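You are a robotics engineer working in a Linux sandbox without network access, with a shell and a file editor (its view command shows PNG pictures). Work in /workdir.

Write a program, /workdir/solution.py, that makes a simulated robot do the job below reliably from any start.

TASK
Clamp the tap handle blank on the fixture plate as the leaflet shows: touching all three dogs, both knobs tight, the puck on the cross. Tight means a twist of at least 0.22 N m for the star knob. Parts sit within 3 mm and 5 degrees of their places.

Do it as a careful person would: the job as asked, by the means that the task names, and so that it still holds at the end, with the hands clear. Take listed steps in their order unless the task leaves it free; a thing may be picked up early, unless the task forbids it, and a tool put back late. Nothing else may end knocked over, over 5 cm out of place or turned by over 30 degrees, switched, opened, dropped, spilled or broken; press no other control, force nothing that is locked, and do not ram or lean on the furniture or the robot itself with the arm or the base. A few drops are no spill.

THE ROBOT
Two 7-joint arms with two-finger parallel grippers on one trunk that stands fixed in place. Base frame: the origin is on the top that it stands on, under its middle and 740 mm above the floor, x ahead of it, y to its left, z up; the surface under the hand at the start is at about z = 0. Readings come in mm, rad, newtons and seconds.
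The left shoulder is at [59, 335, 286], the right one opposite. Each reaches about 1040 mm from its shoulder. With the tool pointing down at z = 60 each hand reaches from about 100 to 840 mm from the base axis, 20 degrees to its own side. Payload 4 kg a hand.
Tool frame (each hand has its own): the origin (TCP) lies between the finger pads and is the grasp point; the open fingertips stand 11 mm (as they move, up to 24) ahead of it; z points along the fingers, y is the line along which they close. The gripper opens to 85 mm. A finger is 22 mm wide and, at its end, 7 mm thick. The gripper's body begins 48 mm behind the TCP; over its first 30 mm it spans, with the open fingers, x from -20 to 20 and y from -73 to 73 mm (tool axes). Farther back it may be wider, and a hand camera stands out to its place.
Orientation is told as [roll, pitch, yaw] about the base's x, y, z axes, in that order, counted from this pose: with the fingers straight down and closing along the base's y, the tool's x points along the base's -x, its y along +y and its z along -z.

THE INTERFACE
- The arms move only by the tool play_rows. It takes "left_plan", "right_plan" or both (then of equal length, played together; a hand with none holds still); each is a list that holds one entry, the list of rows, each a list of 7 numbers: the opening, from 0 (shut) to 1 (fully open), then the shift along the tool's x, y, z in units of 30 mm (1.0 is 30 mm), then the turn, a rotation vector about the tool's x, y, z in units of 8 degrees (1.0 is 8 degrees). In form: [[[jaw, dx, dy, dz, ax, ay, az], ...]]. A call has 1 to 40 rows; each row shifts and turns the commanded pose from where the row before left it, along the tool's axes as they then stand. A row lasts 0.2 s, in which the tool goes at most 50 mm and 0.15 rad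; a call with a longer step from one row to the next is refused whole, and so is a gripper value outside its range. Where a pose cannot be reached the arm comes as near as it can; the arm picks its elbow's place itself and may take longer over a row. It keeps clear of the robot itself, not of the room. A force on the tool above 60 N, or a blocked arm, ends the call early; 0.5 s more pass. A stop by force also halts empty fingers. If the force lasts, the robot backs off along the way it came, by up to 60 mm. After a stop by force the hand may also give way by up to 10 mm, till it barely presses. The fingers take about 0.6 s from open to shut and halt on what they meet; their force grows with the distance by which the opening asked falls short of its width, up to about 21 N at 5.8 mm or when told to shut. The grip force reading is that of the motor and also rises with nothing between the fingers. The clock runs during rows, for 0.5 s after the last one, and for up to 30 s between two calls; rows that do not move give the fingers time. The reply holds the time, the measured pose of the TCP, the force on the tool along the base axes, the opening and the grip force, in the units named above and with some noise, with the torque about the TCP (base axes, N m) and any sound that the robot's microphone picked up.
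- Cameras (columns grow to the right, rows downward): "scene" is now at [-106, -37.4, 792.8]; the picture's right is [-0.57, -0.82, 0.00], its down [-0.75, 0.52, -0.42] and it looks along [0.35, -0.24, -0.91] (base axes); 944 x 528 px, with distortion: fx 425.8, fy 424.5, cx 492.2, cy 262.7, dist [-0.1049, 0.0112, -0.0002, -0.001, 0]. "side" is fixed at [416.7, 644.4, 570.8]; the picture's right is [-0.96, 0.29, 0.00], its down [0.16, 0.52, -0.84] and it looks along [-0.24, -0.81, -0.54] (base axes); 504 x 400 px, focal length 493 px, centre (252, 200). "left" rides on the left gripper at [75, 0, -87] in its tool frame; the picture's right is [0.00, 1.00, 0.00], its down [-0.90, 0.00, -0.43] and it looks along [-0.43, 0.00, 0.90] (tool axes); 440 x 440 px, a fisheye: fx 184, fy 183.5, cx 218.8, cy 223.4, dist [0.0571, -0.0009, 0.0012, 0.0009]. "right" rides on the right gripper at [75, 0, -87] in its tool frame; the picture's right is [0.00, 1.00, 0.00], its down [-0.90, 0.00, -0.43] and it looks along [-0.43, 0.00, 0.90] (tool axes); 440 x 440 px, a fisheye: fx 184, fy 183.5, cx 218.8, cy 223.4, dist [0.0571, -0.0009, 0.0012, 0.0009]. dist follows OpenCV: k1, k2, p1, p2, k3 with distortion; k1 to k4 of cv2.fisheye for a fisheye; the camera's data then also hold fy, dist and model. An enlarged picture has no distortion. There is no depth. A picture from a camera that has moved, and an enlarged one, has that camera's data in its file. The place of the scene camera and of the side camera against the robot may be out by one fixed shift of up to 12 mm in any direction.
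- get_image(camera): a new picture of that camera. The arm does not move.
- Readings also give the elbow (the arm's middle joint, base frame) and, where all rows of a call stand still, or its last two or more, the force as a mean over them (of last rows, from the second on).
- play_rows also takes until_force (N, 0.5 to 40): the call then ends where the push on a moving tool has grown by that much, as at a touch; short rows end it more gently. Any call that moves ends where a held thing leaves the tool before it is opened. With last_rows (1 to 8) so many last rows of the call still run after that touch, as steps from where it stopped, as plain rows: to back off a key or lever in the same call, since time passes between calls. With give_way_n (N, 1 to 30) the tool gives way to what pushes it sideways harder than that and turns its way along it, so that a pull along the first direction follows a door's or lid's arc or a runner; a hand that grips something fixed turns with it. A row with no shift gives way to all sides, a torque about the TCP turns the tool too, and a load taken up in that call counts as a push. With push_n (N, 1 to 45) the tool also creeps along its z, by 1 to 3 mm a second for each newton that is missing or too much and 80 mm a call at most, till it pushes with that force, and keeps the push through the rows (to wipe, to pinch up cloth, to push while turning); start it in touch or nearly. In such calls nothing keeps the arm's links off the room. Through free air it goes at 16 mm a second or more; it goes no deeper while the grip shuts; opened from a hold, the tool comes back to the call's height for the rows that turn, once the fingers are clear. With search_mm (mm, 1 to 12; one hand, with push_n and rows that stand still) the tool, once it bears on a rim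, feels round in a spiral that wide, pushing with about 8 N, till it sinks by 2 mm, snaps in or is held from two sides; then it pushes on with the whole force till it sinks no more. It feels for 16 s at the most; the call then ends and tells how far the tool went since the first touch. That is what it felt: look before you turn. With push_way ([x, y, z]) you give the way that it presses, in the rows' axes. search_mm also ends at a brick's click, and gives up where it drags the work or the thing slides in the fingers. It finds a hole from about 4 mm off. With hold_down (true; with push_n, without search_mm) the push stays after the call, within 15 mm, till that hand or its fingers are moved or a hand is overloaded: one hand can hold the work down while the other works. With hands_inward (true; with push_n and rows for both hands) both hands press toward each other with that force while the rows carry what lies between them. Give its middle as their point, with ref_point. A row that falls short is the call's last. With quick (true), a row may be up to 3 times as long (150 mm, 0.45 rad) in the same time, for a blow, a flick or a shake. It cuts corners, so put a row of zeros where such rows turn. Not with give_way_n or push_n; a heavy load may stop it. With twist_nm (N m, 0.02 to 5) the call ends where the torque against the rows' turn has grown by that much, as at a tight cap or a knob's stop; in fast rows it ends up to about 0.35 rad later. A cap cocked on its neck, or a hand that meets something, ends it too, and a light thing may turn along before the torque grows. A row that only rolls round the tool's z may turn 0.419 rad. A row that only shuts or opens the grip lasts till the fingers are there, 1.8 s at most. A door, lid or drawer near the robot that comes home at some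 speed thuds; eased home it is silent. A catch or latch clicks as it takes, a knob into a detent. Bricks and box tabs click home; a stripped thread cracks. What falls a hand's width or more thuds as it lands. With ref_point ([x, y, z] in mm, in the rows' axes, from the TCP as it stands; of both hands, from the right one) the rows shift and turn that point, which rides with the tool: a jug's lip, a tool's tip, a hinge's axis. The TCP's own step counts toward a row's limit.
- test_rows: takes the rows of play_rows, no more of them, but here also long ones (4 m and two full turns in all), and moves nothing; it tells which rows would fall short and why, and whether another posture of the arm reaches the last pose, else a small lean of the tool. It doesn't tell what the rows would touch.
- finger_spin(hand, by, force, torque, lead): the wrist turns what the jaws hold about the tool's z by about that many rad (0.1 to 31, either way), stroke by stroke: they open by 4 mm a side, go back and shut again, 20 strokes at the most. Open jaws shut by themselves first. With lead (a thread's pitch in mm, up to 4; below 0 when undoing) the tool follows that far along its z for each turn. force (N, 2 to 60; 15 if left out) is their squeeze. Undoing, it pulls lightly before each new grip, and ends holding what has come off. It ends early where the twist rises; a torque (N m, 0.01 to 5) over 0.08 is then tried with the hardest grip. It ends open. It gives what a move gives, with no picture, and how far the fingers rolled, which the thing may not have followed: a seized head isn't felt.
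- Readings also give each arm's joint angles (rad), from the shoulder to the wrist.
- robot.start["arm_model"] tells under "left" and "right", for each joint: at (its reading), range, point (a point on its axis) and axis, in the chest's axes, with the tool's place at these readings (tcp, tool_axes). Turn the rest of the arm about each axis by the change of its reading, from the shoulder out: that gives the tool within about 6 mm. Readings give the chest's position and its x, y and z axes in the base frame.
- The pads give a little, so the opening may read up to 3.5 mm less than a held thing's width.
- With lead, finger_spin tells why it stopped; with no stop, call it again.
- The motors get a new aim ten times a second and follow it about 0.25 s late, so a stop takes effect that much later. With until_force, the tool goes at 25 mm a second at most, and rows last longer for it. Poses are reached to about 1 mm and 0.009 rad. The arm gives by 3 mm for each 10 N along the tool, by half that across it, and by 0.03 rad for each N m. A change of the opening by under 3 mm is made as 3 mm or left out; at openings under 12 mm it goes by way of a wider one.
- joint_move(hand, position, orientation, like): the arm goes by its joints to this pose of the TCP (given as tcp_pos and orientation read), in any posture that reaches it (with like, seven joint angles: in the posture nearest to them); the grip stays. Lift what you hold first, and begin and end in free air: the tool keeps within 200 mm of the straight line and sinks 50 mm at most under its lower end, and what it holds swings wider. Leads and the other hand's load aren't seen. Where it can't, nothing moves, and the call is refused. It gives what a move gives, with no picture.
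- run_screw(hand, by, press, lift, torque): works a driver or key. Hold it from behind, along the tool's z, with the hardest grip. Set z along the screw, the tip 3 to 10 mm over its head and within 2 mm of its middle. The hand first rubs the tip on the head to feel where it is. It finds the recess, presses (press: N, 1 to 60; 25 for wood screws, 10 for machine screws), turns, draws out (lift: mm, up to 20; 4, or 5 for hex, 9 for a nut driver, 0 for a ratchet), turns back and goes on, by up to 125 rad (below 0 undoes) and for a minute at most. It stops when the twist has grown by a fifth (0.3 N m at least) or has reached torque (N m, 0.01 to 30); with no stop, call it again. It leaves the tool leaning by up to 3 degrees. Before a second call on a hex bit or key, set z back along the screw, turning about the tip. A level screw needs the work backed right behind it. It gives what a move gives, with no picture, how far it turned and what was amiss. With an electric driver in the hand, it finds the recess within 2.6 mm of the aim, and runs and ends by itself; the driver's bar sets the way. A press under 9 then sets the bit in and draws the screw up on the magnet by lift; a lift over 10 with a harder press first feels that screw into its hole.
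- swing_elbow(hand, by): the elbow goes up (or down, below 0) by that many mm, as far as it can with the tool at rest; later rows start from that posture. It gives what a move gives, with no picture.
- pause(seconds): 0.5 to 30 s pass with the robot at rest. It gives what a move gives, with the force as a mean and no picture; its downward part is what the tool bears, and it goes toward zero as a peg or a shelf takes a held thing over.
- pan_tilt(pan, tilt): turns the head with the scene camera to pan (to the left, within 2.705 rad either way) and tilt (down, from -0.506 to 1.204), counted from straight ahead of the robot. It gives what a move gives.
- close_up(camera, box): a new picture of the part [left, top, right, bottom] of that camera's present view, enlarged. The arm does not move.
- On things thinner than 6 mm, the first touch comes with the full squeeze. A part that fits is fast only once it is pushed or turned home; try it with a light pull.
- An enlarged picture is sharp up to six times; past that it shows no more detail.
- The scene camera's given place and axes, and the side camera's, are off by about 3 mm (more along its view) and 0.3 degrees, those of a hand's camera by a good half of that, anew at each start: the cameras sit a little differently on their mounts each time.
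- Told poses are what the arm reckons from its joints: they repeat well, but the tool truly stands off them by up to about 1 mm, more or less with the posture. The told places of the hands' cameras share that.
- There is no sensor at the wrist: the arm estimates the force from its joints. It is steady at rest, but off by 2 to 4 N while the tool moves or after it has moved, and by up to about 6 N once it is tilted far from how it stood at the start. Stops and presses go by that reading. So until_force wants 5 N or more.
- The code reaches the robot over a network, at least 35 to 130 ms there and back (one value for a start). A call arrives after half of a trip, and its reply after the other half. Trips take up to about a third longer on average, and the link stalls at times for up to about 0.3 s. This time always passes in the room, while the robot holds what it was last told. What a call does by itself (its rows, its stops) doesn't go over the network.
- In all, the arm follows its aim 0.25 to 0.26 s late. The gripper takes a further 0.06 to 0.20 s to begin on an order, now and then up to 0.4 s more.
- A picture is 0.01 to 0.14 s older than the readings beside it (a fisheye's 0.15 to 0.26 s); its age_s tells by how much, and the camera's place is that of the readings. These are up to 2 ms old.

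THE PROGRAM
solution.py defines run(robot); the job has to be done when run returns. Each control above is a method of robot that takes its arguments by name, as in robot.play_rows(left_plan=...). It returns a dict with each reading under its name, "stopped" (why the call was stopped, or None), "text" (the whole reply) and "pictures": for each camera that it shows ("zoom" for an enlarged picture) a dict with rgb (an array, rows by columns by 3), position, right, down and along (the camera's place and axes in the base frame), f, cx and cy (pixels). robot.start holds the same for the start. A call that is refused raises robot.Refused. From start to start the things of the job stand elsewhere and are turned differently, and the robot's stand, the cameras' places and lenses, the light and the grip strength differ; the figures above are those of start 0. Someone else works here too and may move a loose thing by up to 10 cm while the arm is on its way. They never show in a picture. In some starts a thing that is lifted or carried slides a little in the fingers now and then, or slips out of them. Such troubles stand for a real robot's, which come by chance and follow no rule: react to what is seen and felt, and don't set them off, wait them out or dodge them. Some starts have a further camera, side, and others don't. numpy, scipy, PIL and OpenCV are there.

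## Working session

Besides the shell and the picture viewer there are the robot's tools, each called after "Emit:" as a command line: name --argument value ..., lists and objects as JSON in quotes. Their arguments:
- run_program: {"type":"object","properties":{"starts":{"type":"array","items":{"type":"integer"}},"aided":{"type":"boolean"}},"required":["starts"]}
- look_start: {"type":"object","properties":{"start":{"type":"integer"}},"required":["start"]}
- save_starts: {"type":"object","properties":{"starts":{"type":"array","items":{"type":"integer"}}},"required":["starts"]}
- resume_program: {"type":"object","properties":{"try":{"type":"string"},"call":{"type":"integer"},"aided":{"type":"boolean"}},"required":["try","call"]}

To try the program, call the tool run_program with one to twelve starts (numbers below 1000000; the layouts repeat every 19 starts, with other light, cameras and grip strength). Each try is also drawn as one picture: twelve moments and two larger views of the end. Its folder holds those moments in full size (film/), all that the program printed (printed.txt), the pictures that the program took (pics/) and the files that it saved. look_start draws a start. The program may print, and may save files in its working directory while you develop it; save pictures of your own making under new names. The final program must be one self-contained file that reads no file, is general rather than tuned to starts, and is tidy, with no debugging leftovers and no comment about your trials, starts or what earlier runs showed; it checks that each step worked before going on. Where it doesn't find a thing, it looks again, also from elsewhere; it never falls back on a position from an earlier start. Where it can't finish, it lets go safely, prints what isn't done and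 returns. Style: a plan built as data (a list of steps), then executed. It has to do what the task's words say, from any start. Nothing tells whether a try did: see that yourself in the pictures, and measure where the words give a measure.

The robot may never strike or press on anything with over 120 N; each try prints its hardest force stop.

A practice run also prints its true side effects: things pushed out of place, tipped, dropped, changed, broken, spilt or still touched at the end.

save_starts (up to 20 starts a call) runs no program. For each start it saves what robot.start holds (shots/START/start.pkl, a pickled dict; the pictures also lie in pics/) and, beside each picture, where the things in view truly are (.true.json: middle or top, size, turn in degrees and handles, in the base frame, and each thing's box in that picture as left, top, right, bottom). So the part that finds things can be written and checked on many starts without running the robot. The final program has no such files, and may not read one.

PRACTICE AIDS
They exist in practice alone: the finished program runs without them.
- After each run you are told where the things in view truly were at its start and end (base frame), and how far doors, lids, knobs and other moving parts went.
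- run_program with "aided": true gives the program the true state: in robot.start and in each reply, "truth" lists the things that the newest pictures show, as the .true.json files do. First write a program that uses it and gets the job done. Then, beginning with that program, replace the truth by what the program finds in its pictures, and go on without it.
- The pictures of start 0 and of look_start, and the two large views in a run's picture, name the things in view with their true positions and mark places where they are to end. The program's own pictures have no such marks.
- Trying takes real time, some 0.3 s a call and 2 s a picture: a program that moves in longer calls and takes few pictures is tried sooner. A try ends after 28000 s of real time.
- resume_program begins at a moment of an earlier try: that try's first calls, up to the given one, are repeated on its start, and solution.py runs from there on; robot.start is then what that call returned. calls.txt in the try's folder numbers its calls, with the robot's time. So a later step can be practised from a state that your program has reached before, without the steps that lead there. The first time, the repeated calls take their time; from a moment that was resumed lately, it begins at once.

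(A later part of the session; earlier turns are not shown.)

```bash
cd /workdir; grep -h -A3 SLIP runs/022_start59/log.txt | cut -c1-260; grep -h -B2 -A3 'slipped\|left the tool' runs/02[01]_start9/log.txt | cut -c1-220 | head -20; grep -n "REVIEW\|PRINT\|SLIP" runs/027_start76/log.txt | sed 's/  */ /g; s/0\.0, //g' | cut -c1-130 | tail -8; grep -h HOLD runs/02[27]_start*/log.txt | grep -v 'shift \[0\. 0\. 0\.\]' | sed 's/  */ /g' | cut -c1-200
```

```text
[ 636.0 c471] SLIP time_s: 636.0
left_tcp_pos: [228.2, 624.8, 338.7]
left_orientation: [0.002, 0.003, -2.093]
left_wrist_force: [0.9, 0.4,  ['stopped', 'text', 'time_s', 'left_tcp_pos', 'left_orientation', 'left_wrist_force', 'left_ft_torque', 'left_width', 'left_finger_force', 'left_joint angles', 'left_elbow', 'right_tcp_pos', 'right_orientation', 'right_wrist_force
--
[ 636.9 c472] SLIP time_s: 636.9
left_tcp_pos: [228.2, 624.8, 338.7]
left_orientation: [0.002, 0.003, -2.093]
left_wrist_force: [0.9, 0.4,  ['stopped', 'text', 'time_s', 'left_tcp_pos', 'left_orientation', 'left_wrist_force', 'left_ft_torque', 'left_width', 'left_finger_force', 'left_joint angles', 'left_elbow', 'right_tcp_pos', 'right_orientation', 'right_wrist_force
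[ 149.7 c79]     L 6 jaw 25 {'until_force': 7.0} -> [315.5 192.8  56.6] [-0.3 15.  40.8] F [-0.9  0.   0.6] Tz 0.0 w 25.2 j [ 0.1  0.5 -0.2  2.2 -0.2  0.5  2.4]  
[ 150.9 c80]     L 1 jaw 0  -> [315.5 192.8  56.7] [-0.3 15.  40.8] F [-0.8 -0.2  0.9] Tz 0.0 w 15.6 j [ 0.1  0.5 -0.2  2.2 -0.2  0.5  2.4]  
[ 152.2 c81]     L 3 jaw 0  -> [315.5 193.1 132.7] [-0.3 15.  40.8] F [-1.6  0.2 -1.6] Tz 0.04 w 0.0 j [ 0.1  0.3 -0.2  2.2 -0.2  0.8  2.3] stopped in row 3 (left hand): the held thing left the tool; the commanded pose i
[ 152.2 c81] PRINT Trouble with "put the dog at (-135, 25)": the dog slipped out of the fingers
[ 153.2 c82]     L 1 jaw 9  -> [315.5 193.1 132.6] [-0.3 15.  40.8] F [-1.6  0.2 -1.6] Tz 0.04 w 10.0 j [ 0.1  0.3 -0.2  2.2 -0.2  0.8  2.3]  
[ 153.2 c82]  HANDVIEW [311.8 189.8  20. ] 131.31370849898477
[ 154.6 c83]     L 4 jaw 9  -> [317.8 192.7 162.4] [-0.2  0.2 30.2] F [-1.4  0.4 -1.3] Tz 0.0 w 10.0 j [ 0.3  0.2 -0.2  2.2  0.   0.8  2.1]  
--
[ 210.6 c113]     L 7 jaw 25 {'until_force': 7.0} -> [249.3 235.6  57.4] [   0.2  -15.  -177.7] F [ 0.3 -1.3  0.8] Tz 0.0 w 24.8 j [ 0.5  0.5  0.2  2.4 -0.4  0.6  0. ]  
[ 211.6 c114]     L 1 jaw 0  -> [249.4 235.6  57.6] [   0.2  -14.9 -177.7] F [ 0.4 -1.1  1.2] Tz 0.0 w 15.6 j [ 0.5  0.5  0.2  2.4 -0.4  0.6  0. ]  
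[ 212.9 c115]     L 3 jaw 0  -> [249.1 235.3 133.1] [  -0.1  -14.7 -177.6] F [-1.3 -1.3 -1.6] Tz 0.12 w 0.0 j [ 0.6  0.3  0.3  2.3 -0.2  0.9 -0.2] stopped in row 3 (left hand): the held thing left the tool; the commanded
[ 212.9 c115] PRINT Trouble with "put the dog at (-45, 70)": the dog slipped out of the fingers
[ 214.0 c116]     L 1 jaw 9  -> [249.1 235.3 133. ] [  -0.1  -14.7 -177.6] F [-1.3 -1.3 -1.6] Tz 0.12 w 10.0 j [ 0.6  0.3  0.3  2.3 -0.2  0.9 -0.2]  
[ 214.0 c116]  HANDVIEW [245.7 235.2  20. ] 131.31370849898477
[ 215.2 c117]     L 3 jaw 9  -> [266.6 241.1 182. ] [  -7.7  -13.1 -176.5] F [-1.6 -0.9 -2.1] Tz 0.0 w 10.0 j [ 0.7  0.2  0.3  2.2 -0.   1.1 -0.4]  
--
[ 212.7 c131]     L 6 jaw 25 {'until_force': 7.0} -> [244.3 236.3  57.3] [  0.1 -14.9 165.3] F [-1.4 -1.7 -0.4] Tz 0.24 w 25.6 j [ 0.6  0.5  0.3  2.4 -0.3  0.6  0.2]  
[ 213.9 c132]     L 1 jaw 0  -> [244.3 236.2  57.4] [  0.1 -14.9 165.3] F [-1.4 -1.6  0. ] Tz 0.21 w 15.9 j [ 0.6  0.5  0.3  2.4 -0.3  0.6  0.2]  
[ 215.0 c133]     L 3 jaw 0  -> [244.  235.  132.5] [ -0.2 -14.9 165.4] F [-1.5 -1.1 -1.4] Tz 0.06 w 0.0 j [ 0.8  0.3  0.4  2.3 -0.2  0.9  0.1] stopped in row 3 (left hand): the held thing left the tool; the commanded po
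[ 215.0 c133] PRINT Trouble with "put the dog at (90, 70)": the dog slipped out of the fingers
526:[ 544.3 c366] REVIEW knob moved [-1.1 -0.7 -0. ] err [-4.4 29. -0.2] trueT0 yaw-9.0 [0.02, 0.0] lost ['knob [331.6 108. 23.8] 
527:[ 544.3 c366] PRINT Trouble with "put the knob at (90, -20)": something has moved at the knob
542:[ 552.1 c374] REVIEW knob moved [-0.2 0.2 -0. ] err [-0.6 -1.1 0.1] trueT0 yaw-9.0 [0.64] lost []
590:[ 586.3 c403] REVIEW knob moved [-0.8 0.6 0. ] err [0.2 0.2 0.7] trueT0 yaw-132.0 [0.39, 0.15, 0.33, 0.43, 0.26, 0.67, 0.0] lo
641:[ 698.0 c450] REVIEW knob moved [0.7 1.1 0. ] err [ 1.3 -0.5 -0.4] trueT0 yaw49.0 [0.08, 0.51, 0.38, 0.39, 0.62, 0.0] lost []
700:[ 824.6 c504] REVIEW puck moved [-0.7 -0.4 0. ] err [-0.6 -1.1 0.1] trueT0 yaw-90.0 [0.71, 0.0] lost []
729:[ 851.3 c525] REVIEW puck moved [-1. 0.4 0. ] err [0.4 0. 0.6] trueT0 yaw-117.0 [0.06, 0.11, 0.61, 0.37, 0.65] lost []
773:[ 882.0 c559] PRINT The blank is clamped.
[ 518.2 c378] HOLD dog shift [-1.5 -0. 1.7] turn [ 0. -4.6 -0. ] | old err [0.2 0. 0.6] trueT5 yaw-131.0 | new err [-1.9 0. -1.1] trueT5 yaw-131.0 sup 0.4 0.52 pic 133
[1081.6 c638] HOLD puck shift [-2.3 0. 6.4] turn [0. 0. 0.] | old err [ 1.8 -1.1 5.3] trueT0 yaw171.0 | new err [-0.4 -0.3 -1.1] trueT0 yaw171.0 sup 0.61 0.61 pic 168
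[1041.3 c607] HOLD puck shift [-2.2 -0. 4.6] turn [0. 0. 0.] | old err [ 3.1 -0.1 4. ] trueT0 yaw-62.0 | new err [ 0.9 -0. -0.6] trueT0 yaw-62.0 sup 0.61 0.64 pic 154
[ 255.3 c151] HOLD dog shift [-2. -0. 3.8] turn [-0. 0. 0.] | old err [0.9 0.8 0.5] trueT90 yaw-48.0 | new err [-1.3 -1.1 -2.7] trueT90 yaw-48.0 sup 0.55 0.55 pic 61
```

```bash
cd /workdir; ls; wc -l src/*.py; ls dev; cat src/p1*.py src/p2*.py
```

```text
dev
pics
runs
shots
solution.py
src
start0
   96 src/p1_geometry.py
  233 src/p2_shapes.py
  241 src/p3_arm.py
   46 src/p4_camera.py
  389 src/p5_vision.py
  185 src/p6_grips.py
  234 src/p7_cell.py
  408 src/p8_work.py
   46 src/p9_plan.py
 1878 total
__pycache__
adhoc.py
base.py
build.sh
c1.py
calib.pkl
data.py
deploy.sh
e1.py
e10.py
e2.py
e3.py
e4.py
e5.py
e6.py
e7.py
e8.py
e9.py
ed.py
harness.py
kin0.py
lg.sh
mkworlds.py
mont.py
o0.txt
o1.txt
ov.py
pic.py
rl.py
small.pkl
sol.py
t1.py
t10.py
t11.py
t12.py
t13.py
t14.py
t2.py
t3.py
t4.py
t5.py
t6.py
t7.py
t8.py
t9.py
td.py
tf.py
tk.py
tp.py
tq.py
tr.py
truth.py
vt.py
worlds0.pkl
worlds1.pkl
"""Clamp the tap handle blank on the fixture plate, in the order that the leaflet gives.

Poses are 4x4 matrices in the base frame. Lengths are in mm; angles are in degrees, joint angles in rad.
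"""
import copy
import functools
import itertools
from collections import Counter
from dataclasses import dataclass

import cv2
import numpy as np
from scipy.spatial.transform import Rotation


class Trouble(Exception):
    """A move or a step did not turn out as meant."""


# ---------------------------------------------------------------- geometry

X, Y, Z = np.eye(3)
DOWN = np.diag([-1.0, 1.0, -1.0, 1.0])  # a tool with its fingers straight down


def norm(vectors):
    return np.linalg.norm(vectors, axis=-1)


def unit(vectors):
    return vectors / np.maximum(norm(vectors), 1e-9)[..., None]


def frame(axes, origin):
    pose = np.zeros(np.broadcast_shapes(np.shape(axes)[:-2], np.shape(origin)[:-1]) + (4, 4))
    pose[..., :3, :3], pose[..., :3, 3], pose[..., 3, 3] = axes, origin, 1
    return pose


def shift(x=0.0, y=0.0, z=0.0):
    return frame(np.eye(3), np.stack(np.broadcast_arrays(x, y, z), -1))


def spin(vectors):
    """The rotation matrices of rotation vectors (rad)."""
    vectors = np.asarray(vectors, float)
    return Rotation.from_rotvec(vectors.reshape(-1, 3)).as_matrix().reshape(vectors.shape + (3,))


def turn(axis, degrees):
    return frame(spin(np.radians(degrees)[..., None] * axis), np.zeros(3))


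def inverse(pose):
    back = np.swapaxes(pose[..., :3, :3], -1, -2)
    return frame(back, -(back @ pose[..., :3, 3:])[..., 0])


def carry(pose, points):
    """Points (n, 3), given in the frame of each pose, in the frame that the poses are given in."""
    return points @ np.swapaxes(pose[..., :3, :3], -1, -2) + pose[..., None, :3, 3]


def origin(pose):
    return pose[..., :3, 3]


def rotation_between(a, b):
    """The rotation vector (rad, base axes) that turns pose a into pose b."""
    matrix = b[..., :3, :3] @ np.swapaxes(a[..., :3, :3], -1, -2)
    return Rotation.from_matrix(matrix.reshape(-1, 3, 3)).as_rotvec().reshape(matrix.shape[:-1])


def apart(a, b):
    """How far two poses are apart, in mm and in degrees."""
    trace = (a[..., :3, :3] * b[..., :3, :3]).sum((-1, -2))
    return norm(origin(a) - origin(b)), np.degrees(np.arccos(np.clip((trace - 1) / 2, -1, 1)))


def angle(a, b):
    return np.degrees(np.arccos(np.clip((unit(a) * unit(b)).sum(-1), -1, 1)))


def tilt(pose):
    return angle(pose[..., :3, 2], Z)


def heading(pose):
    return np.degrees(np.arctan2(pose[..., 1, 0], pose[..., 0, 0]))


def grid(*values):
    """All combinations of the values, as one flat array for each."""
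    return [axis.ravel() for axis in np.meshgrid(*values, indexing='ij')]


# ---------------------------------------------------------------- the things of the job

@dataclass(frozen=True)
class Solid:
    """An upright prism: a box or, if round, a cylinder, which may have lobes. A box may slope down to its nose."""
    x: float
    y: float
    half_x: float
    half_y: float
    low: float
    high: float
    round: bool = False
    colour: str = ''
    lobe_depth: float = 0.0
    bevel: float = 0.0
    nose: tuple = (0.0, 0.0)  # length and drop of the slope


def box(length, width, low, high, x=0.0, y=0.0, **looks):
    return Solid(x, y, length / 2, width / 2, low, high, **looks)


def rod(diameter, low, high, x=0.0, y=0.0, **looks):
    return Solid(x, y, diameter / 2, diameter / 2, low, high, True, **looks)


def circle(diameter, x, y, z, lobe_depth=0.0):
    around = np.linspace(0, 2 * np.pi, 49)
    radius = diameter / 2 - lobe_depth * np.sin(3 * around) ** 2
    return np.c_[x + radius * np.cos(around), y + radius * np.sin(around), np.full(49, z)]


PLATE_TOP = 18.0
STUDS = [(-90, -20), (90, -20)]
HOLES = [(u, v) for u in range(-135, 136, 45) for v in (-65, -20, 25, 70) if (u, v) not in STUDS]
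FIXTURES = ('plate', 'board', 'leaflet')
PARTS = {'blank': 1, 'strip': 1, 'bar': 2, 'puck': 1, 'dog': 3, 'knob': 2, 'post': 2}  # how many there are of each
SYMMETRY = {'plate': 360, 'blank': 180, 'strip': 180, 'bar': 360, 'puck': 15, 'dog': 15, 'knob': 60, 'post': 15}
WIDTHS = {'blank': 55, 'strip': 55, 'bar': 24, 'puck': 30, 'dog': 16, 'knob': 37.5, 'post': 22}  # between the fingers

SOLIDS = {
    'plate': [box(320, 180, 0, PLATE_TOP)] + [rod(8, PLATE_TOP, 70, *stud) for stud in STUDS],
    'board': [box(230, 200, 0, 12, colour='plywood'), box(40, 170, 12, 28, -80, 0), box(40, 110, 12, 28, -10, 30),
              rod(7, 12, 22, 70, -28), rod(7, 12, 22, 70, 52)],
    'leaflet': [box(308, 420, -2, 0, 154)],
    'dog': [rod(16, 0, 22, colour='brass', bevel=0.3), rod(9.5, -13.5, 0, colour='brass')],
    'post': [rod(22, 0, 32, colour='grey', bevel=0.2), rod(9.5, -13.5, 0, colour='grey')],
    'knob': [rod(41.8, 11.5, 23, colour='grey', lobe_depth=5, bevel=0.5), rod(18, 0, 11.5)],
    'puck': [rod(30, 0, 12, colour='blue', bevel=0.2), rod(24.7, 12, 16)],
    'strip': [box(250, 55, 0, 8, colour='fibreboard')],
    'blank': [box(250, 55, 0, 24, colour='walnut')],
    'bar': [box(103, 24, 0, 12, -4.5, colour='red', nose=(17, 9))],
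    'column': [rod(112, 0, 345)],
    'mast': [rod(110, 0, 55), box(170, 76, 50, 120, -15), rod(130, 110, 900, -55)],
    'link': [rod(112, -56, 56)],
}
MARKS = {  # lines that show on a thing's upper side
    'plate': [circle(10, *hole, PLATE_TOP) for hole in HOLES],
    'board': [circle(10.5, *hole, 28) for hole in ((-80, -60), (-80, 0), (-80, 60), (-10, 0), (-10, 60))],
    'blank': [circle(diameter, 0, 0, 24) for diameter in (37.7, 41.9)],
    'bar': [circle(9.6, 0, 0, 12), np.array([[30, -12, 12], [30, 12, 12]])],
}
FACES = {  # the height and the colour of an upper and a lower face
    'puck': [(16, 'steel'), (0, 'blue')], 'knob': [(23, 'grey'), (0, 'brass')],
}
EXTENT = {kind: max(np.hypot(abs(s.x) + s.half_x, abs(s.y) + s.half_y) for s in solids) + 20
          for kind, solids in SOLIDS.items()}


def is_round(kind):
    return SOLIDS[kind][0].round


def attitudes(tilts, step=360, spins=(0,)):
    """Ways to stand or lie: spun about the own axis, then tilted toward azimuths a step apart."""
    tilts, azimuths, spins = grid(tilts, np.arange(0, 360, step), spins)
    return (turn(Z, azimuths) @ turn(Y, tilts) @ turn(Z, spins))[(tilts % 180 > 0) | (azimuths == 0)]


@dataclass(eq=False)
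class Thing:
    kind: str
    pose: np.ndarray

    @property
    def centre(self):
        solid = SOLIDS[self.kind][0]
        return (self.pose @ [solid.x, solid.y, (solid.low + solid.high) / 2, 1])[:3]

    def turn_by(self, vector):
        """Turns the thing about its centre by a rotation vector (rad)."""
        self.pose = frame(spin(vector), self.centre) @ shift(*-self.centre) @ self.pose


def solid_distance(solid, points):
    """The signed distance from a solid of points given in its thing's frame."""
    def outside(a, b):
        return np.sqrt(np.maximum(a, 0) ** 2 + np.maximum(b, 0) ** 2) + np.minimum(np.maximum(a, b), 0)

    x, y, z = points[..., 0] - solid.x, points[..., 1] - solid.y, points[..., 2]
    if solid.round:
        side = np.sqrt(x * x + y * y) - solid.half_x
        if solid.lobe_depth:
            side += solid.lobe_depth * np.sin(3 * np.arctan2(y, x)) ** 2
    else:
        side = outside(np.abs(x) - solid.half_x, np.abs(y) - solid.half_y)
    nose, drop = solid.nose
    top = solid.high - drop * np.clip((x - solid.half_x) / nose + 1, 0, 1) if nose else solid.high
    return outside(side, np.maximum(solid.low - z, z - top))


@functools.cache
def rims_of(solid):
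    """The closed upper and lower outline of a solid."""
    if solid.round:
        return (circle(2 * (solid.half_x - solid.bevel), solid.x, solid.y, solid.high - solid.bevel / 2, solid.lobe_depth),
                circle(2 * solid.half_x, solid.x, solid.y, solid.low, solid.lobe_depth))
    x, y, (nose, drop) = solid.half_x, solid.half_y, solid.nose
    side = [(-x, y, 0), (x - nose, y, 0), (x, y, -drop)] if nose else [(-x, y, 0), (x, y, 0)]
    upper = np.array([*(np.array(side) * [1, -1, 1]), *side[::-1], (-x, -y, 0)]) + [solid.x, solid.y, solid.high]
    return upper, upper * [1, 1, 0] + solid.low * Z


@functools.cache
def balls_of(kind):
    """Balls (x, y, z, radius) that fill a thing."""
    balls = []
    for solid in SOLIDS[kind]:
        half = np.array([solid.half_x, solid.half_y, (solid.high - solid.low) / 2])
        radius = min(half.min(), 8)
        spans = [np.linspace(radius - h, h - radius, int(np.ceil((h - radius) / 7)) + 1) for h in half]
        points = np.stack(grid(*spans), -1)
        if solid.round:
            points[:, :2] = unit(points[:, :2]) * np.abs(points[:, :2]).max(1, keepdims=True)
        balls += [[*point, radius] for point in points + [solid.x, solid.y, (solid.high + solid.low) / 2]]
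    return np.array(balls)


def carry_balls(pose, balls):
    return np.c_[carry(pose, balls[:, :3]), balls[:, 3]]


def fingertip(opening):
    """How far the fingertips stand ahead of the TCP."""
    return np.sqrt(57.1 ** 2 - (opening / 2 - 5) ** 2) - 32.9


def gripper_balls(opening):
    """Balls (x, y, z, radius) that fill the gripper, in the tool frame; the first eight are the fingertips' corners."""
    tip, half = fingertip(opening), opening / 2
    knuckle, link = np.array([half + 14, tip - 53]), np.array([30 + opening / 4.2, -88])
    finger = [(x, half + y, tip, 0) for x in (-11, 11) for y in (0, 7)]
    finger += [(x, half + 3.5, tip - z, 3.5) for x in (-7.5, 0, 7.5) for z in (3.5, 9, 15, 22, 29, 36)]
    finger += [(x, half + 7, tip - z, 6.5) for x in (-4.5, 4.5) for z in (13, 22, 31)]
    finger += [(0, half + 10, tip - 41, 11)]
    finger += [(0, *(knuckle + share * (link - knuckle)), 14 + 4 * share) for share in (0, 0.33, 0.67, 1)]
    balls = [(x, side * y, z, radius) for x, y, z, radius in finger for side in (1, -1)]
    balls += [(0, y, z, 21) for y in (-20, 0, 20) for z in (-68, -88)]
    balls += [(0, 0, -118, 40), (0, 0, -145, 40), (-38, 0, -98, 20), (-38, 0, -114, 20), (52, 0, -105, 18),
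              (83, 0, -100, 24)]
    balls += [(57, y, -155, 27) for y in (-28, 0, 28)] + [(0, 0, z, 46) for z in (-185, -225, -265, -310)]
    return np.array(balls, float)


def lowest(poses, balls):
    """The height of the lowest point of balls that ride with the poses."""
    heights = (poses[..., 2, :3] @ ball[:3] - ball[3] for ball in balls)
    return functools.reduce(np.minimum, heights) + poses[..., 2, 3]


class World:
    """What is known to stand on the table. Beyond the area of the job the hands keep high."""

    def __init__(self, things=()):
        self.things = list(things)
        self.lost = []  # things that are no longer where they were last known to be
        self.area = None

    def all(self, kind):
        return [thing for thing in self.things if thing.kind == kind]

    @property
    def plate(self):
        return self.all('plate')[0]

    def add(self, thing):
        self.things.append(thing)
        if thing.kind != 'leaflet':
            places = carry(thing.pose, np.vstack(rims_of(SOLIDS[thing.kind][0])))[:, :2]
            corners = np.vstack([places - 100, places + 100, *(() if self.area is None else self.area)])
            self.area = corners.min(0), corners.max(0)

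    def forget(self, thing):
        self.things.remove(thing)
        self.lost.append(thing)

    def without(self, thing):
        return World(other for other in self.things if other is not thing)

    def missing(self, kind):
        return PARTS[kind] - len(self.all(kind))

    def distance_to_limits(self, points, floor):
        """The distance of points from a floor over the table and from the limits that the hands keep within."""
        x, y, z = np.moveaxis(points, -1, 0)
        if self.area is None:
            above = z - 270
        else:
            inside = np.minimum(points[..., :2] - self.area[0], self.area[1] - points[..., :2]).min(-1)
            above = np.minimum(z - floor, np.maximum(inside, z - 170))
        return np.minimum(above, np.minimum(640 - x, 830 - np.abs(y)))

    def distance_to_things(self, points, others=(), ignore=()):
        """The distance of points from the nearest thing, up to 70 mm."""
        flat = points.reshape(-1, 3)
        nearest = np.full(len(flat), 70.0)
        bounds = flat[:, :2].min(0), flat[:, :2].max(0)
        for thing in [*self.things, *others]:
            place = origin(thing.pose)[:2]
            if thing in ignore or norm(place - np.clip(place, *bounds)) > EXTENT[thing.kind] + 70:
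                continue
            local = carry(inverse(thing.pose), flat)
            for solid in SOLIDS[thing.kind]:
                near = np.flatnonzero((np.abs(local[:, 0] - solid.x) < solid.half_x + 70)
                                      & (np.abs(local[:, 1] - solid.y) < solid.half_y + 70)
                                      & (local[:, 2] < solid.high + 70))
                nearest[near] = np.minimum(nearest[near], solid_distance(solid, local[near]))
        return nearest.reshape(points.shape[:-1])

    def distance(self, points, others=(), ignore=(), floor=0.0):
        return np.minimum(self.distance_to_limits(points, floor), self.distance_to_things(points, others, ignore))
```

```bash
cd /workdir; cat src/p3*.py src/p4*.py
```

```text
# ---------------------------------------------------------------- the arms

FULL_OPENING = 85.0
HIGH = 88.0  # the height that hands and loads keep when they travel


class Arm:
    """One arm: its kinematics, its free paths and its moves."""

    def __init__(self, cell, side, start):
        self.cell, self.side = cell, side
        self.opening = min(FULL_OPENING, start[side + '_width'])
        self.held, self.hold, self.held_width = None, None, 0  # the load, its pose in the tool frame and its width
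        self.failures = []  # tool poses at which something went wrong
        model = start['arm_model'][side]
        chest = frame(np.transpose(start['chest axes']), start['chest position'])
        self.at, self.limits = np.array(model['at']), np.array(model['range'])
        self.points = carry(chest, np.array(model['point']))
        self.axes = unit(np.array(model['axis']) @ chest[:3, :3].T)
        self.model_tool = chest @ frame(np.transpose(model['tool_axes']), model['tcp'])
        self.twists = np.zeros((7, 4, 4))
        self.twists[:, :3, :3] = np.cross(np.eye(3), self.axes[:, None])
        self.twists[:, :3, 3] = np.cross(self.points, self.axes)
        self.upright, points, axes = self.forward(np.zeros(7))
        self.signs = np.sign([axis[1 if joint % 2 else 2] for joint, axis in enumerate(axes)])
        self.shoulder = np.array([*points[0, :2], points[1, 2]])
        self.lengths = np.diff([*points[1::2, 2], self.upright[2, 3]])
        self.column = Thing('column', shift(*self.shoulder[:2]))
        outward = np.sign(self.shoulder[1])
        self.rest = shift(*(self.shoulder + [170, 295 * outward, 50])) @ turn(Z, 180 + 60 * outward) @ DOWN
        self.at_rest = self.as_obstacles(self.posture(self.rest)[0])

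    # readings

    def reading(self, name):
        return np.array(self.cell.reply[f'{self.side}_{name}'], float)

    @property
    def pose(self):
        axes = Rotation.from_euler('xyz', self.reading('orientation')).as_matrix()
        return frame(axes, self.reading('tcp_pos')) @ DOWN

    @property
    def joints(self):
        return self.reading('joint angles')

    @property
    def width(self):
        return float(self.reading('width'))

    @property
    def resting(self):
        return apart(self.pose, self.rest)[0] < 20

    # kinematics

    def forward(self, joints):
        """The tool's pose and a point and the axis of each joint."""
        change = (joints - self.at)[..., None, None]
        links = np.eye(4) + np.sin(change) * self.twists + (1 - np.cos(change)) * (self.twists @ self.twists)
        for joint in range(1, 7):
            links[..., joint, :, :] = links[..., joint - 1, :, :] @ links[..., joint, :, :]
        points = carry(links, self.points[:, None])[..., 0, :]
        return links[..., 6, :, :] @ self.model_tool, points, (links[..., :3, :3] @ self.axes[..., None])[..., 0]

    def posture(self, poses):
        """Rough joint angles for tool poses with the elbow up, and how far (rad) they keep from all limits."""
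        upper, fore, hand = self.lengths
        x, y, z = np.moveaxis(origin(poses) - hand * poses[..., :3, 2] - self.shoulder, -1, 0)
        span = np.sqrt(x * x + y * y + z * z)
        bend = np.arccos(np.clip((span ** 2 - upper ** 2 - fore ** 2) / (2 * upper * fore), -1, 1))
        swing = np.arctan2(y, x)
        lift = np.arctan2(np.hypot(x, y), z) - np.arctan2(fore * np.sin(bend), upper + fore * np.cos(bend))
        forearm = spin(swing[..., None] * Z) @ spin((lift + bend)[..., None] * Y)
        wrist = np.swapaxes(forearm, -1, -2) @ poses[..., :3, :3] @ self.upright[:3, :3].T
        joints = self.signs * np.stack([swing, lift, 0 * swing, bend, np.arctan2(wrist[..., 1, 2], wrist[..., 0, 2]),
                                        np.arccos(np.clip(wrist[..., 2, 2], -1, 1)),
                                        np.arctan2(wrist[..., 2, 1], -wrist[..., 2, 0])], -1)
        room = np.minimum(joints - self.limits[:, 0], self.limits[:, 1] - joints) - [0.9, 0, 0, 0, 1.3, 0, 0.25]
        return joints, np.minimum(room.min(-1), np.minimum(bend - 0.35, np.abs(joints[..., 5]) - 0.25))

    def solve(self, pose, joints):
        """The joint angles for a tool pose, near the given ones."""
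        for _ in range(6):
            tool, points, axes = self.forward(joints)
            miss = np.r_[(origin(pose) - origin(tool)) / 300, rotation_between(tool, pose)]
            jacobian = np.hstack([np.cross(axes, origin(tool) - points) / 300, axes])
            joints = joints + jacobian @ np.linalg.solve(jacobian.T @ jacobian + 1e-3 * np.eye(6), miss)
        return joints

    def effort(self, poses, since=None):
        """A cost of going to tool poses: about the seconds it takes, more near joint limits, infinite beyond."""
        joints, room = self.posture(poses)
        seconds = np.abs(joints - (self.joints if since is None else since)).max(-1) / 0.6
        return np.where(room > 0.04, seconds + 25 * np.maximum(0, 0.3 - room), np.inf)

    # free paths

    def link_points(self, joints):
        shoulder, elbow, wrist = np.moveaxis(self.forward(joints)[1][..., 1::2, None, :], -3, 0)
        share = np.linspace(0.2, 1, 5)[:, None]
        return np.concatenate([shoulder + share * (elbow - shoulder), elbow + share * (wrist - elbow)], -2)

    def as_obstacles(self, joints):
        points = [*self.link_points(joints), *carry(self.forward(joints)[0], np.outer([-30, -110, -200], Z))]
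        return [Thing('link', shift(*point)) for point in points]

    @property
    def other(self):
        return next(arm for arm in self.cell.arms if arm is not self)

    def link_clearance(self, joints, others=None):
        """How far the upper arm and forearm keep from everything; the other arm counts as resting unless given."""
        body = [part for part in self.cell.trunk if part is not self.column] + (others or self.other.at_rest)
        return self.cell.world.distance(self.link_points(joints), body).min(-1) - 50

    def balls(self):
        """The balls of the gripper and of what it holds."""
        if self.held is None:
            return gripper_balls(self.opening)
        return np.vstack([gripper_balls(self.width), carry_balls(self.hold, balls_of(self.held.kind))])

    def clearance(self, poses, balls, ignore=(), floor=0.0, others=None):
        """How far balls that ride with the tool keep from everything, at each of the poses."""
        body = self.cell.trunk + (others or self.other.at_rest)
        return (self.cell.world.distance(carry(poses, balls[:, :3]), body, ignore, floor) - balls[:, 3]).min(-1)

    def route(self, goal):
        """Tool poses along a free way to the goal, or None."""
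        start, balls = self.pose, self.balls()
        others = self.other.as_obstacles(self.other.joints)
        ends = self.clearance(np.array([start, goal]), balls, floor=HIGH - 18, others=others)
        first, last = self.joints, self.solve(goal, self.posture(goal)[0])
        middle = self.posture(shift(*(self.shoulder + [300, -0.45 * self.shoulder[1], 20])) @ turn(Z, 180) @ DOWN)[0]
        raised = [[self.solve(shift(z=rise) @ start, first), self.solve(shift(z=rise) @ goal, last)]
                  for rise in (40, 90, 160)]
        ways = [[], raised[0][:1], raised[0][1:], *raised, [middle], [raised[1][0], middle, raised[1][1]]]
        for growth, vias in itertools.product((0.1, 0.0), ways):
            stops = [first, *vias, last]
            joints = np.vstack([np.linspace(a, b, int(np.abs(a - b).max() / 0.04) + 2)
                                for a, b in zip(stops, stops[1:])])
            if np.abs(np.clip(joints, *self.limits.T) - joints).max() > 0.02:
                continue
            poses = self.forward(joints)[0]
            share = np.linspace(0, 1, len(poses))[:, None]
            poses[:, :3, 3] += (1 - share) * origin(start - poses[0]) + share * origin(goal - poses[-1])
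            wanted = np.minimum(15, np.minimum(ends[0] - 2 + growth * apart(poses, start)[0],
                                               ends[1] - 2 + growth * apart(poses, goal)[0]))
            links = self.link_clearance(joints, others)
            if (growth or wanted.min() > 0) and links.min() > min(0, links[0] - 10) \
                    and (self.clearance(poses, balls, floor=HIGH - 18, others=others) >= wanted).all():
                return [*poses[1:-1], goal]
        return None

    # moves

    def rows(self, poses, step=40.0, twist=7.5):
        """Rows that lead from the present pose along the poses, each of at most `step` mm and `twist` degrees."""
        path = np.array([self.pose, *poses])
        length, swing = apart(path[:-1], path[1:])
        marks = np.r_[0, np.cumsum(np.maximum(np.maximum(length / step, swing / twist), 1e-6))]
        rows, last = [], path[0]
        for mark in np.linspace(0, marks[-1], int(np.ceil(marks[-1])) + 1)[1:]:
            leg = min(np.searchsorted(marks, mark), len(poses))
            a, b, share = path[leg - 1], path[leg], (mark - marks[leg - 1]) / (marks[leg] - marks[leg - 1])
            pose = frame(spin(share * rotation_between(a, b)) @ a[:3, :3], origin(a + share * (b - a)))
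            change = inverse(last) @ pose
            rows.append(self.row(origin(change), np.degrees(rotation_between(np.eye(4), change))))
            last = pose
        return rows

    def row(self, move=(0, 0, 0), degrees=(0, 0, 0)):
        return [self.opening / FULL_OPENING, *(float(mm) / 30 for mm in move), *(float(d) / 8 for d in degrees)]

    def play(self, rows, **options):
        """Plays rows; tells why they were stopped, or None."""
        for first in range(0, len(rows), 40):
            self.cell.call('play_rows', **{self.side + '_plan': [rows[first:first + 40]]}, **options)
            if self.held and self.width < 4:
                thing = self.give_up_load()
                raise Trouble(f'the {thing.kind} slipped out of the fingers')
            if self.cell.reply['stopped']:
                break
        return self.cell.reply['stopped']

    def go(self, *poses):
        """Moves through free air and checks that the hand has arrived."""
        length = apart(self.pose, poses[-1])[0]
        stopped = self.play(self.rows(poses) + [self.row()])
        distance, degrees = apart(self.pose, poses[-1])
        if stopped or distance > 6 + 0.015 * length or degrees > 2.5:
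            self.fail(poses[-1], f'the {self.side} hand did not arrive ({stopped or "it fell short"})')

    def travel(self, goal):
        path = self.route(goal)
        if path is None:
            self.fail(goal, f'no free way for the {self.side} hand')
        self.go(*path)
        elbows = self.forward(np.array([self.joints, self.posture(goal)[0]]))[1][:, 3]
        if norm(elbows[1] - elbows[0]) > 90:
            self.cell.call('swing_elbow', hand=self.side, by=float(elbows[1, 2] - elbows[0, 2] + 10))

    def feel(self, goal, beyond=(0, 0, 0), force=7.0):
        """Moves gently to the goal and on by `beyond`, unless it meets something; tells how far it is from the goal."""
        left = apart(self.pose, goal)[0]
        while True:
            stopped = self.play(self.rows([shift(*beyond) @ goal], step=5) + [self.row()], until_force=force)
            before, left = left, apart(self.pose, goal)[0]
            if not stopped or left < 1.5 or before - left < 1:
                return left

    def settle(self, goal):
        """Works off the last millimetre to a goal."""
        for _ in range(3):
            if apart(self.pose, goal)[0] > 0.6:
                self.go(goal)

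    def roll(self, degrees, lead=0.0, step=23.9, **options):
        """Rolls the tool about its z, following a thread's lead; tells why it was stopped, or None."""
        count = int(abs(degrees) // step) + 1
        return self.play([self.row(lead * degrees / 360 / count * Z, degrees / count * Z)] * count, **options)

    def own_axes(self, vector):
        return [float(part) for part in vector @ self.pose[:3, :3]]

    def set_opening(self, opening):
        self.opening = float(np.clip(opening, 0, FULL_OPENING))
        self.play([self.row()])

    def give_up_load(self):
        """Notes that the fingers no longer hold their load, which then has to be looked for."""
        thing, self.held = self.held, None
        thing.pose = self.pose @ self.hold
        self.cell.world.lost.append(thing)
        return thing

    def fail(self, pose, message):
        self.failures.append(pose)
        raise Trouble(message)


# ---------------------------------------------------------------- cameras

def picture_pose(picture):
    return frame(np.column_stack([picture['right'], picture['down'], picture['along']]), picture['position'])


class Camera:
    """The scene camera or a hand's camera, with the correction found for its mount."""

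    def __init__(self, cell, name, picture, arm=None):
        self.cell, self.name, self.lens, self.arm = cell, name, picture, arm
        self.mount = inverse(arm.pose) @ picture_pose(picture) if arm else picture_pose(picture)
        self.correction = np.eye(4)
        self.stiffness = 0.3 / np.repeat([2.0, 0.003] if arm else [8.0, 0.005], 3) ** 2  # against shifts and turns
        logs = np.log(picture['rgb'].reshape(-1, 3) + 8.0)
        self.cast = np.median(logs - logs[:, 1:2], 0)  # the tint of the light

    @property
    def pose(self):
        return self.arm.pose @ self.mount if self.arm else self.mount

    def pixels(self, points):
        """Where points, given in the camera's frame, lie in its plain picture."""
        sideways = np.maximum(norm(points[:, :2]), 1e-9)
        off_axis = np.arctan2(sideways, points[:, 2])
        if self.lens.get('model') != 'fisheye':
            off_axis = np.tan(np.minimum(off_axis, 1.0))
        k1, k2 = self.lens.get('dist', (0, 0))[:2]
        radius = self.lens['f'] * off_axis * (1 + k1 * off_axis ** 2 + k2 * off_axis ** 4)
        return [self.lens['cx'], self.lens['cy']] + points[:, :2] * (radius / sideways)[:, None]

    def look(self, point, half_width):
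        """An enlarged picture of what lies within half_width (mm) to either side of the point."""
        size = np.array(self.lens['rgb'].shape[1::-1])
        local = carry(inverse(self.pose), np.array([point], float))[0]
        half = half_width * norm(local) / local[2] * np.array([1, size[1] / size[0], 0])
        corners = self.pixels(local + half * [[-1, -1, 0], [1, -1, 0], [-1, 1, 0], [1, 1, 0]])
        low = np.clip([corners[::2, 0].max(), corners[:2, 1].max()], 0, size - 20)
        high = np.clip([corners[1::2, 0].min(), corners[2:, 1].min()], low + 20, size)
        reply = self.cell.robot.close_up(camera=self.name, box=[int(round(edge)) for edge in (*low, *high)])
        view = View(self, reply['pictures']['zoom'])
        if self.arm:
            view.cover(carry_balls(self.arm.pose, gripper_balls(self.arm.width)))
        return view
```

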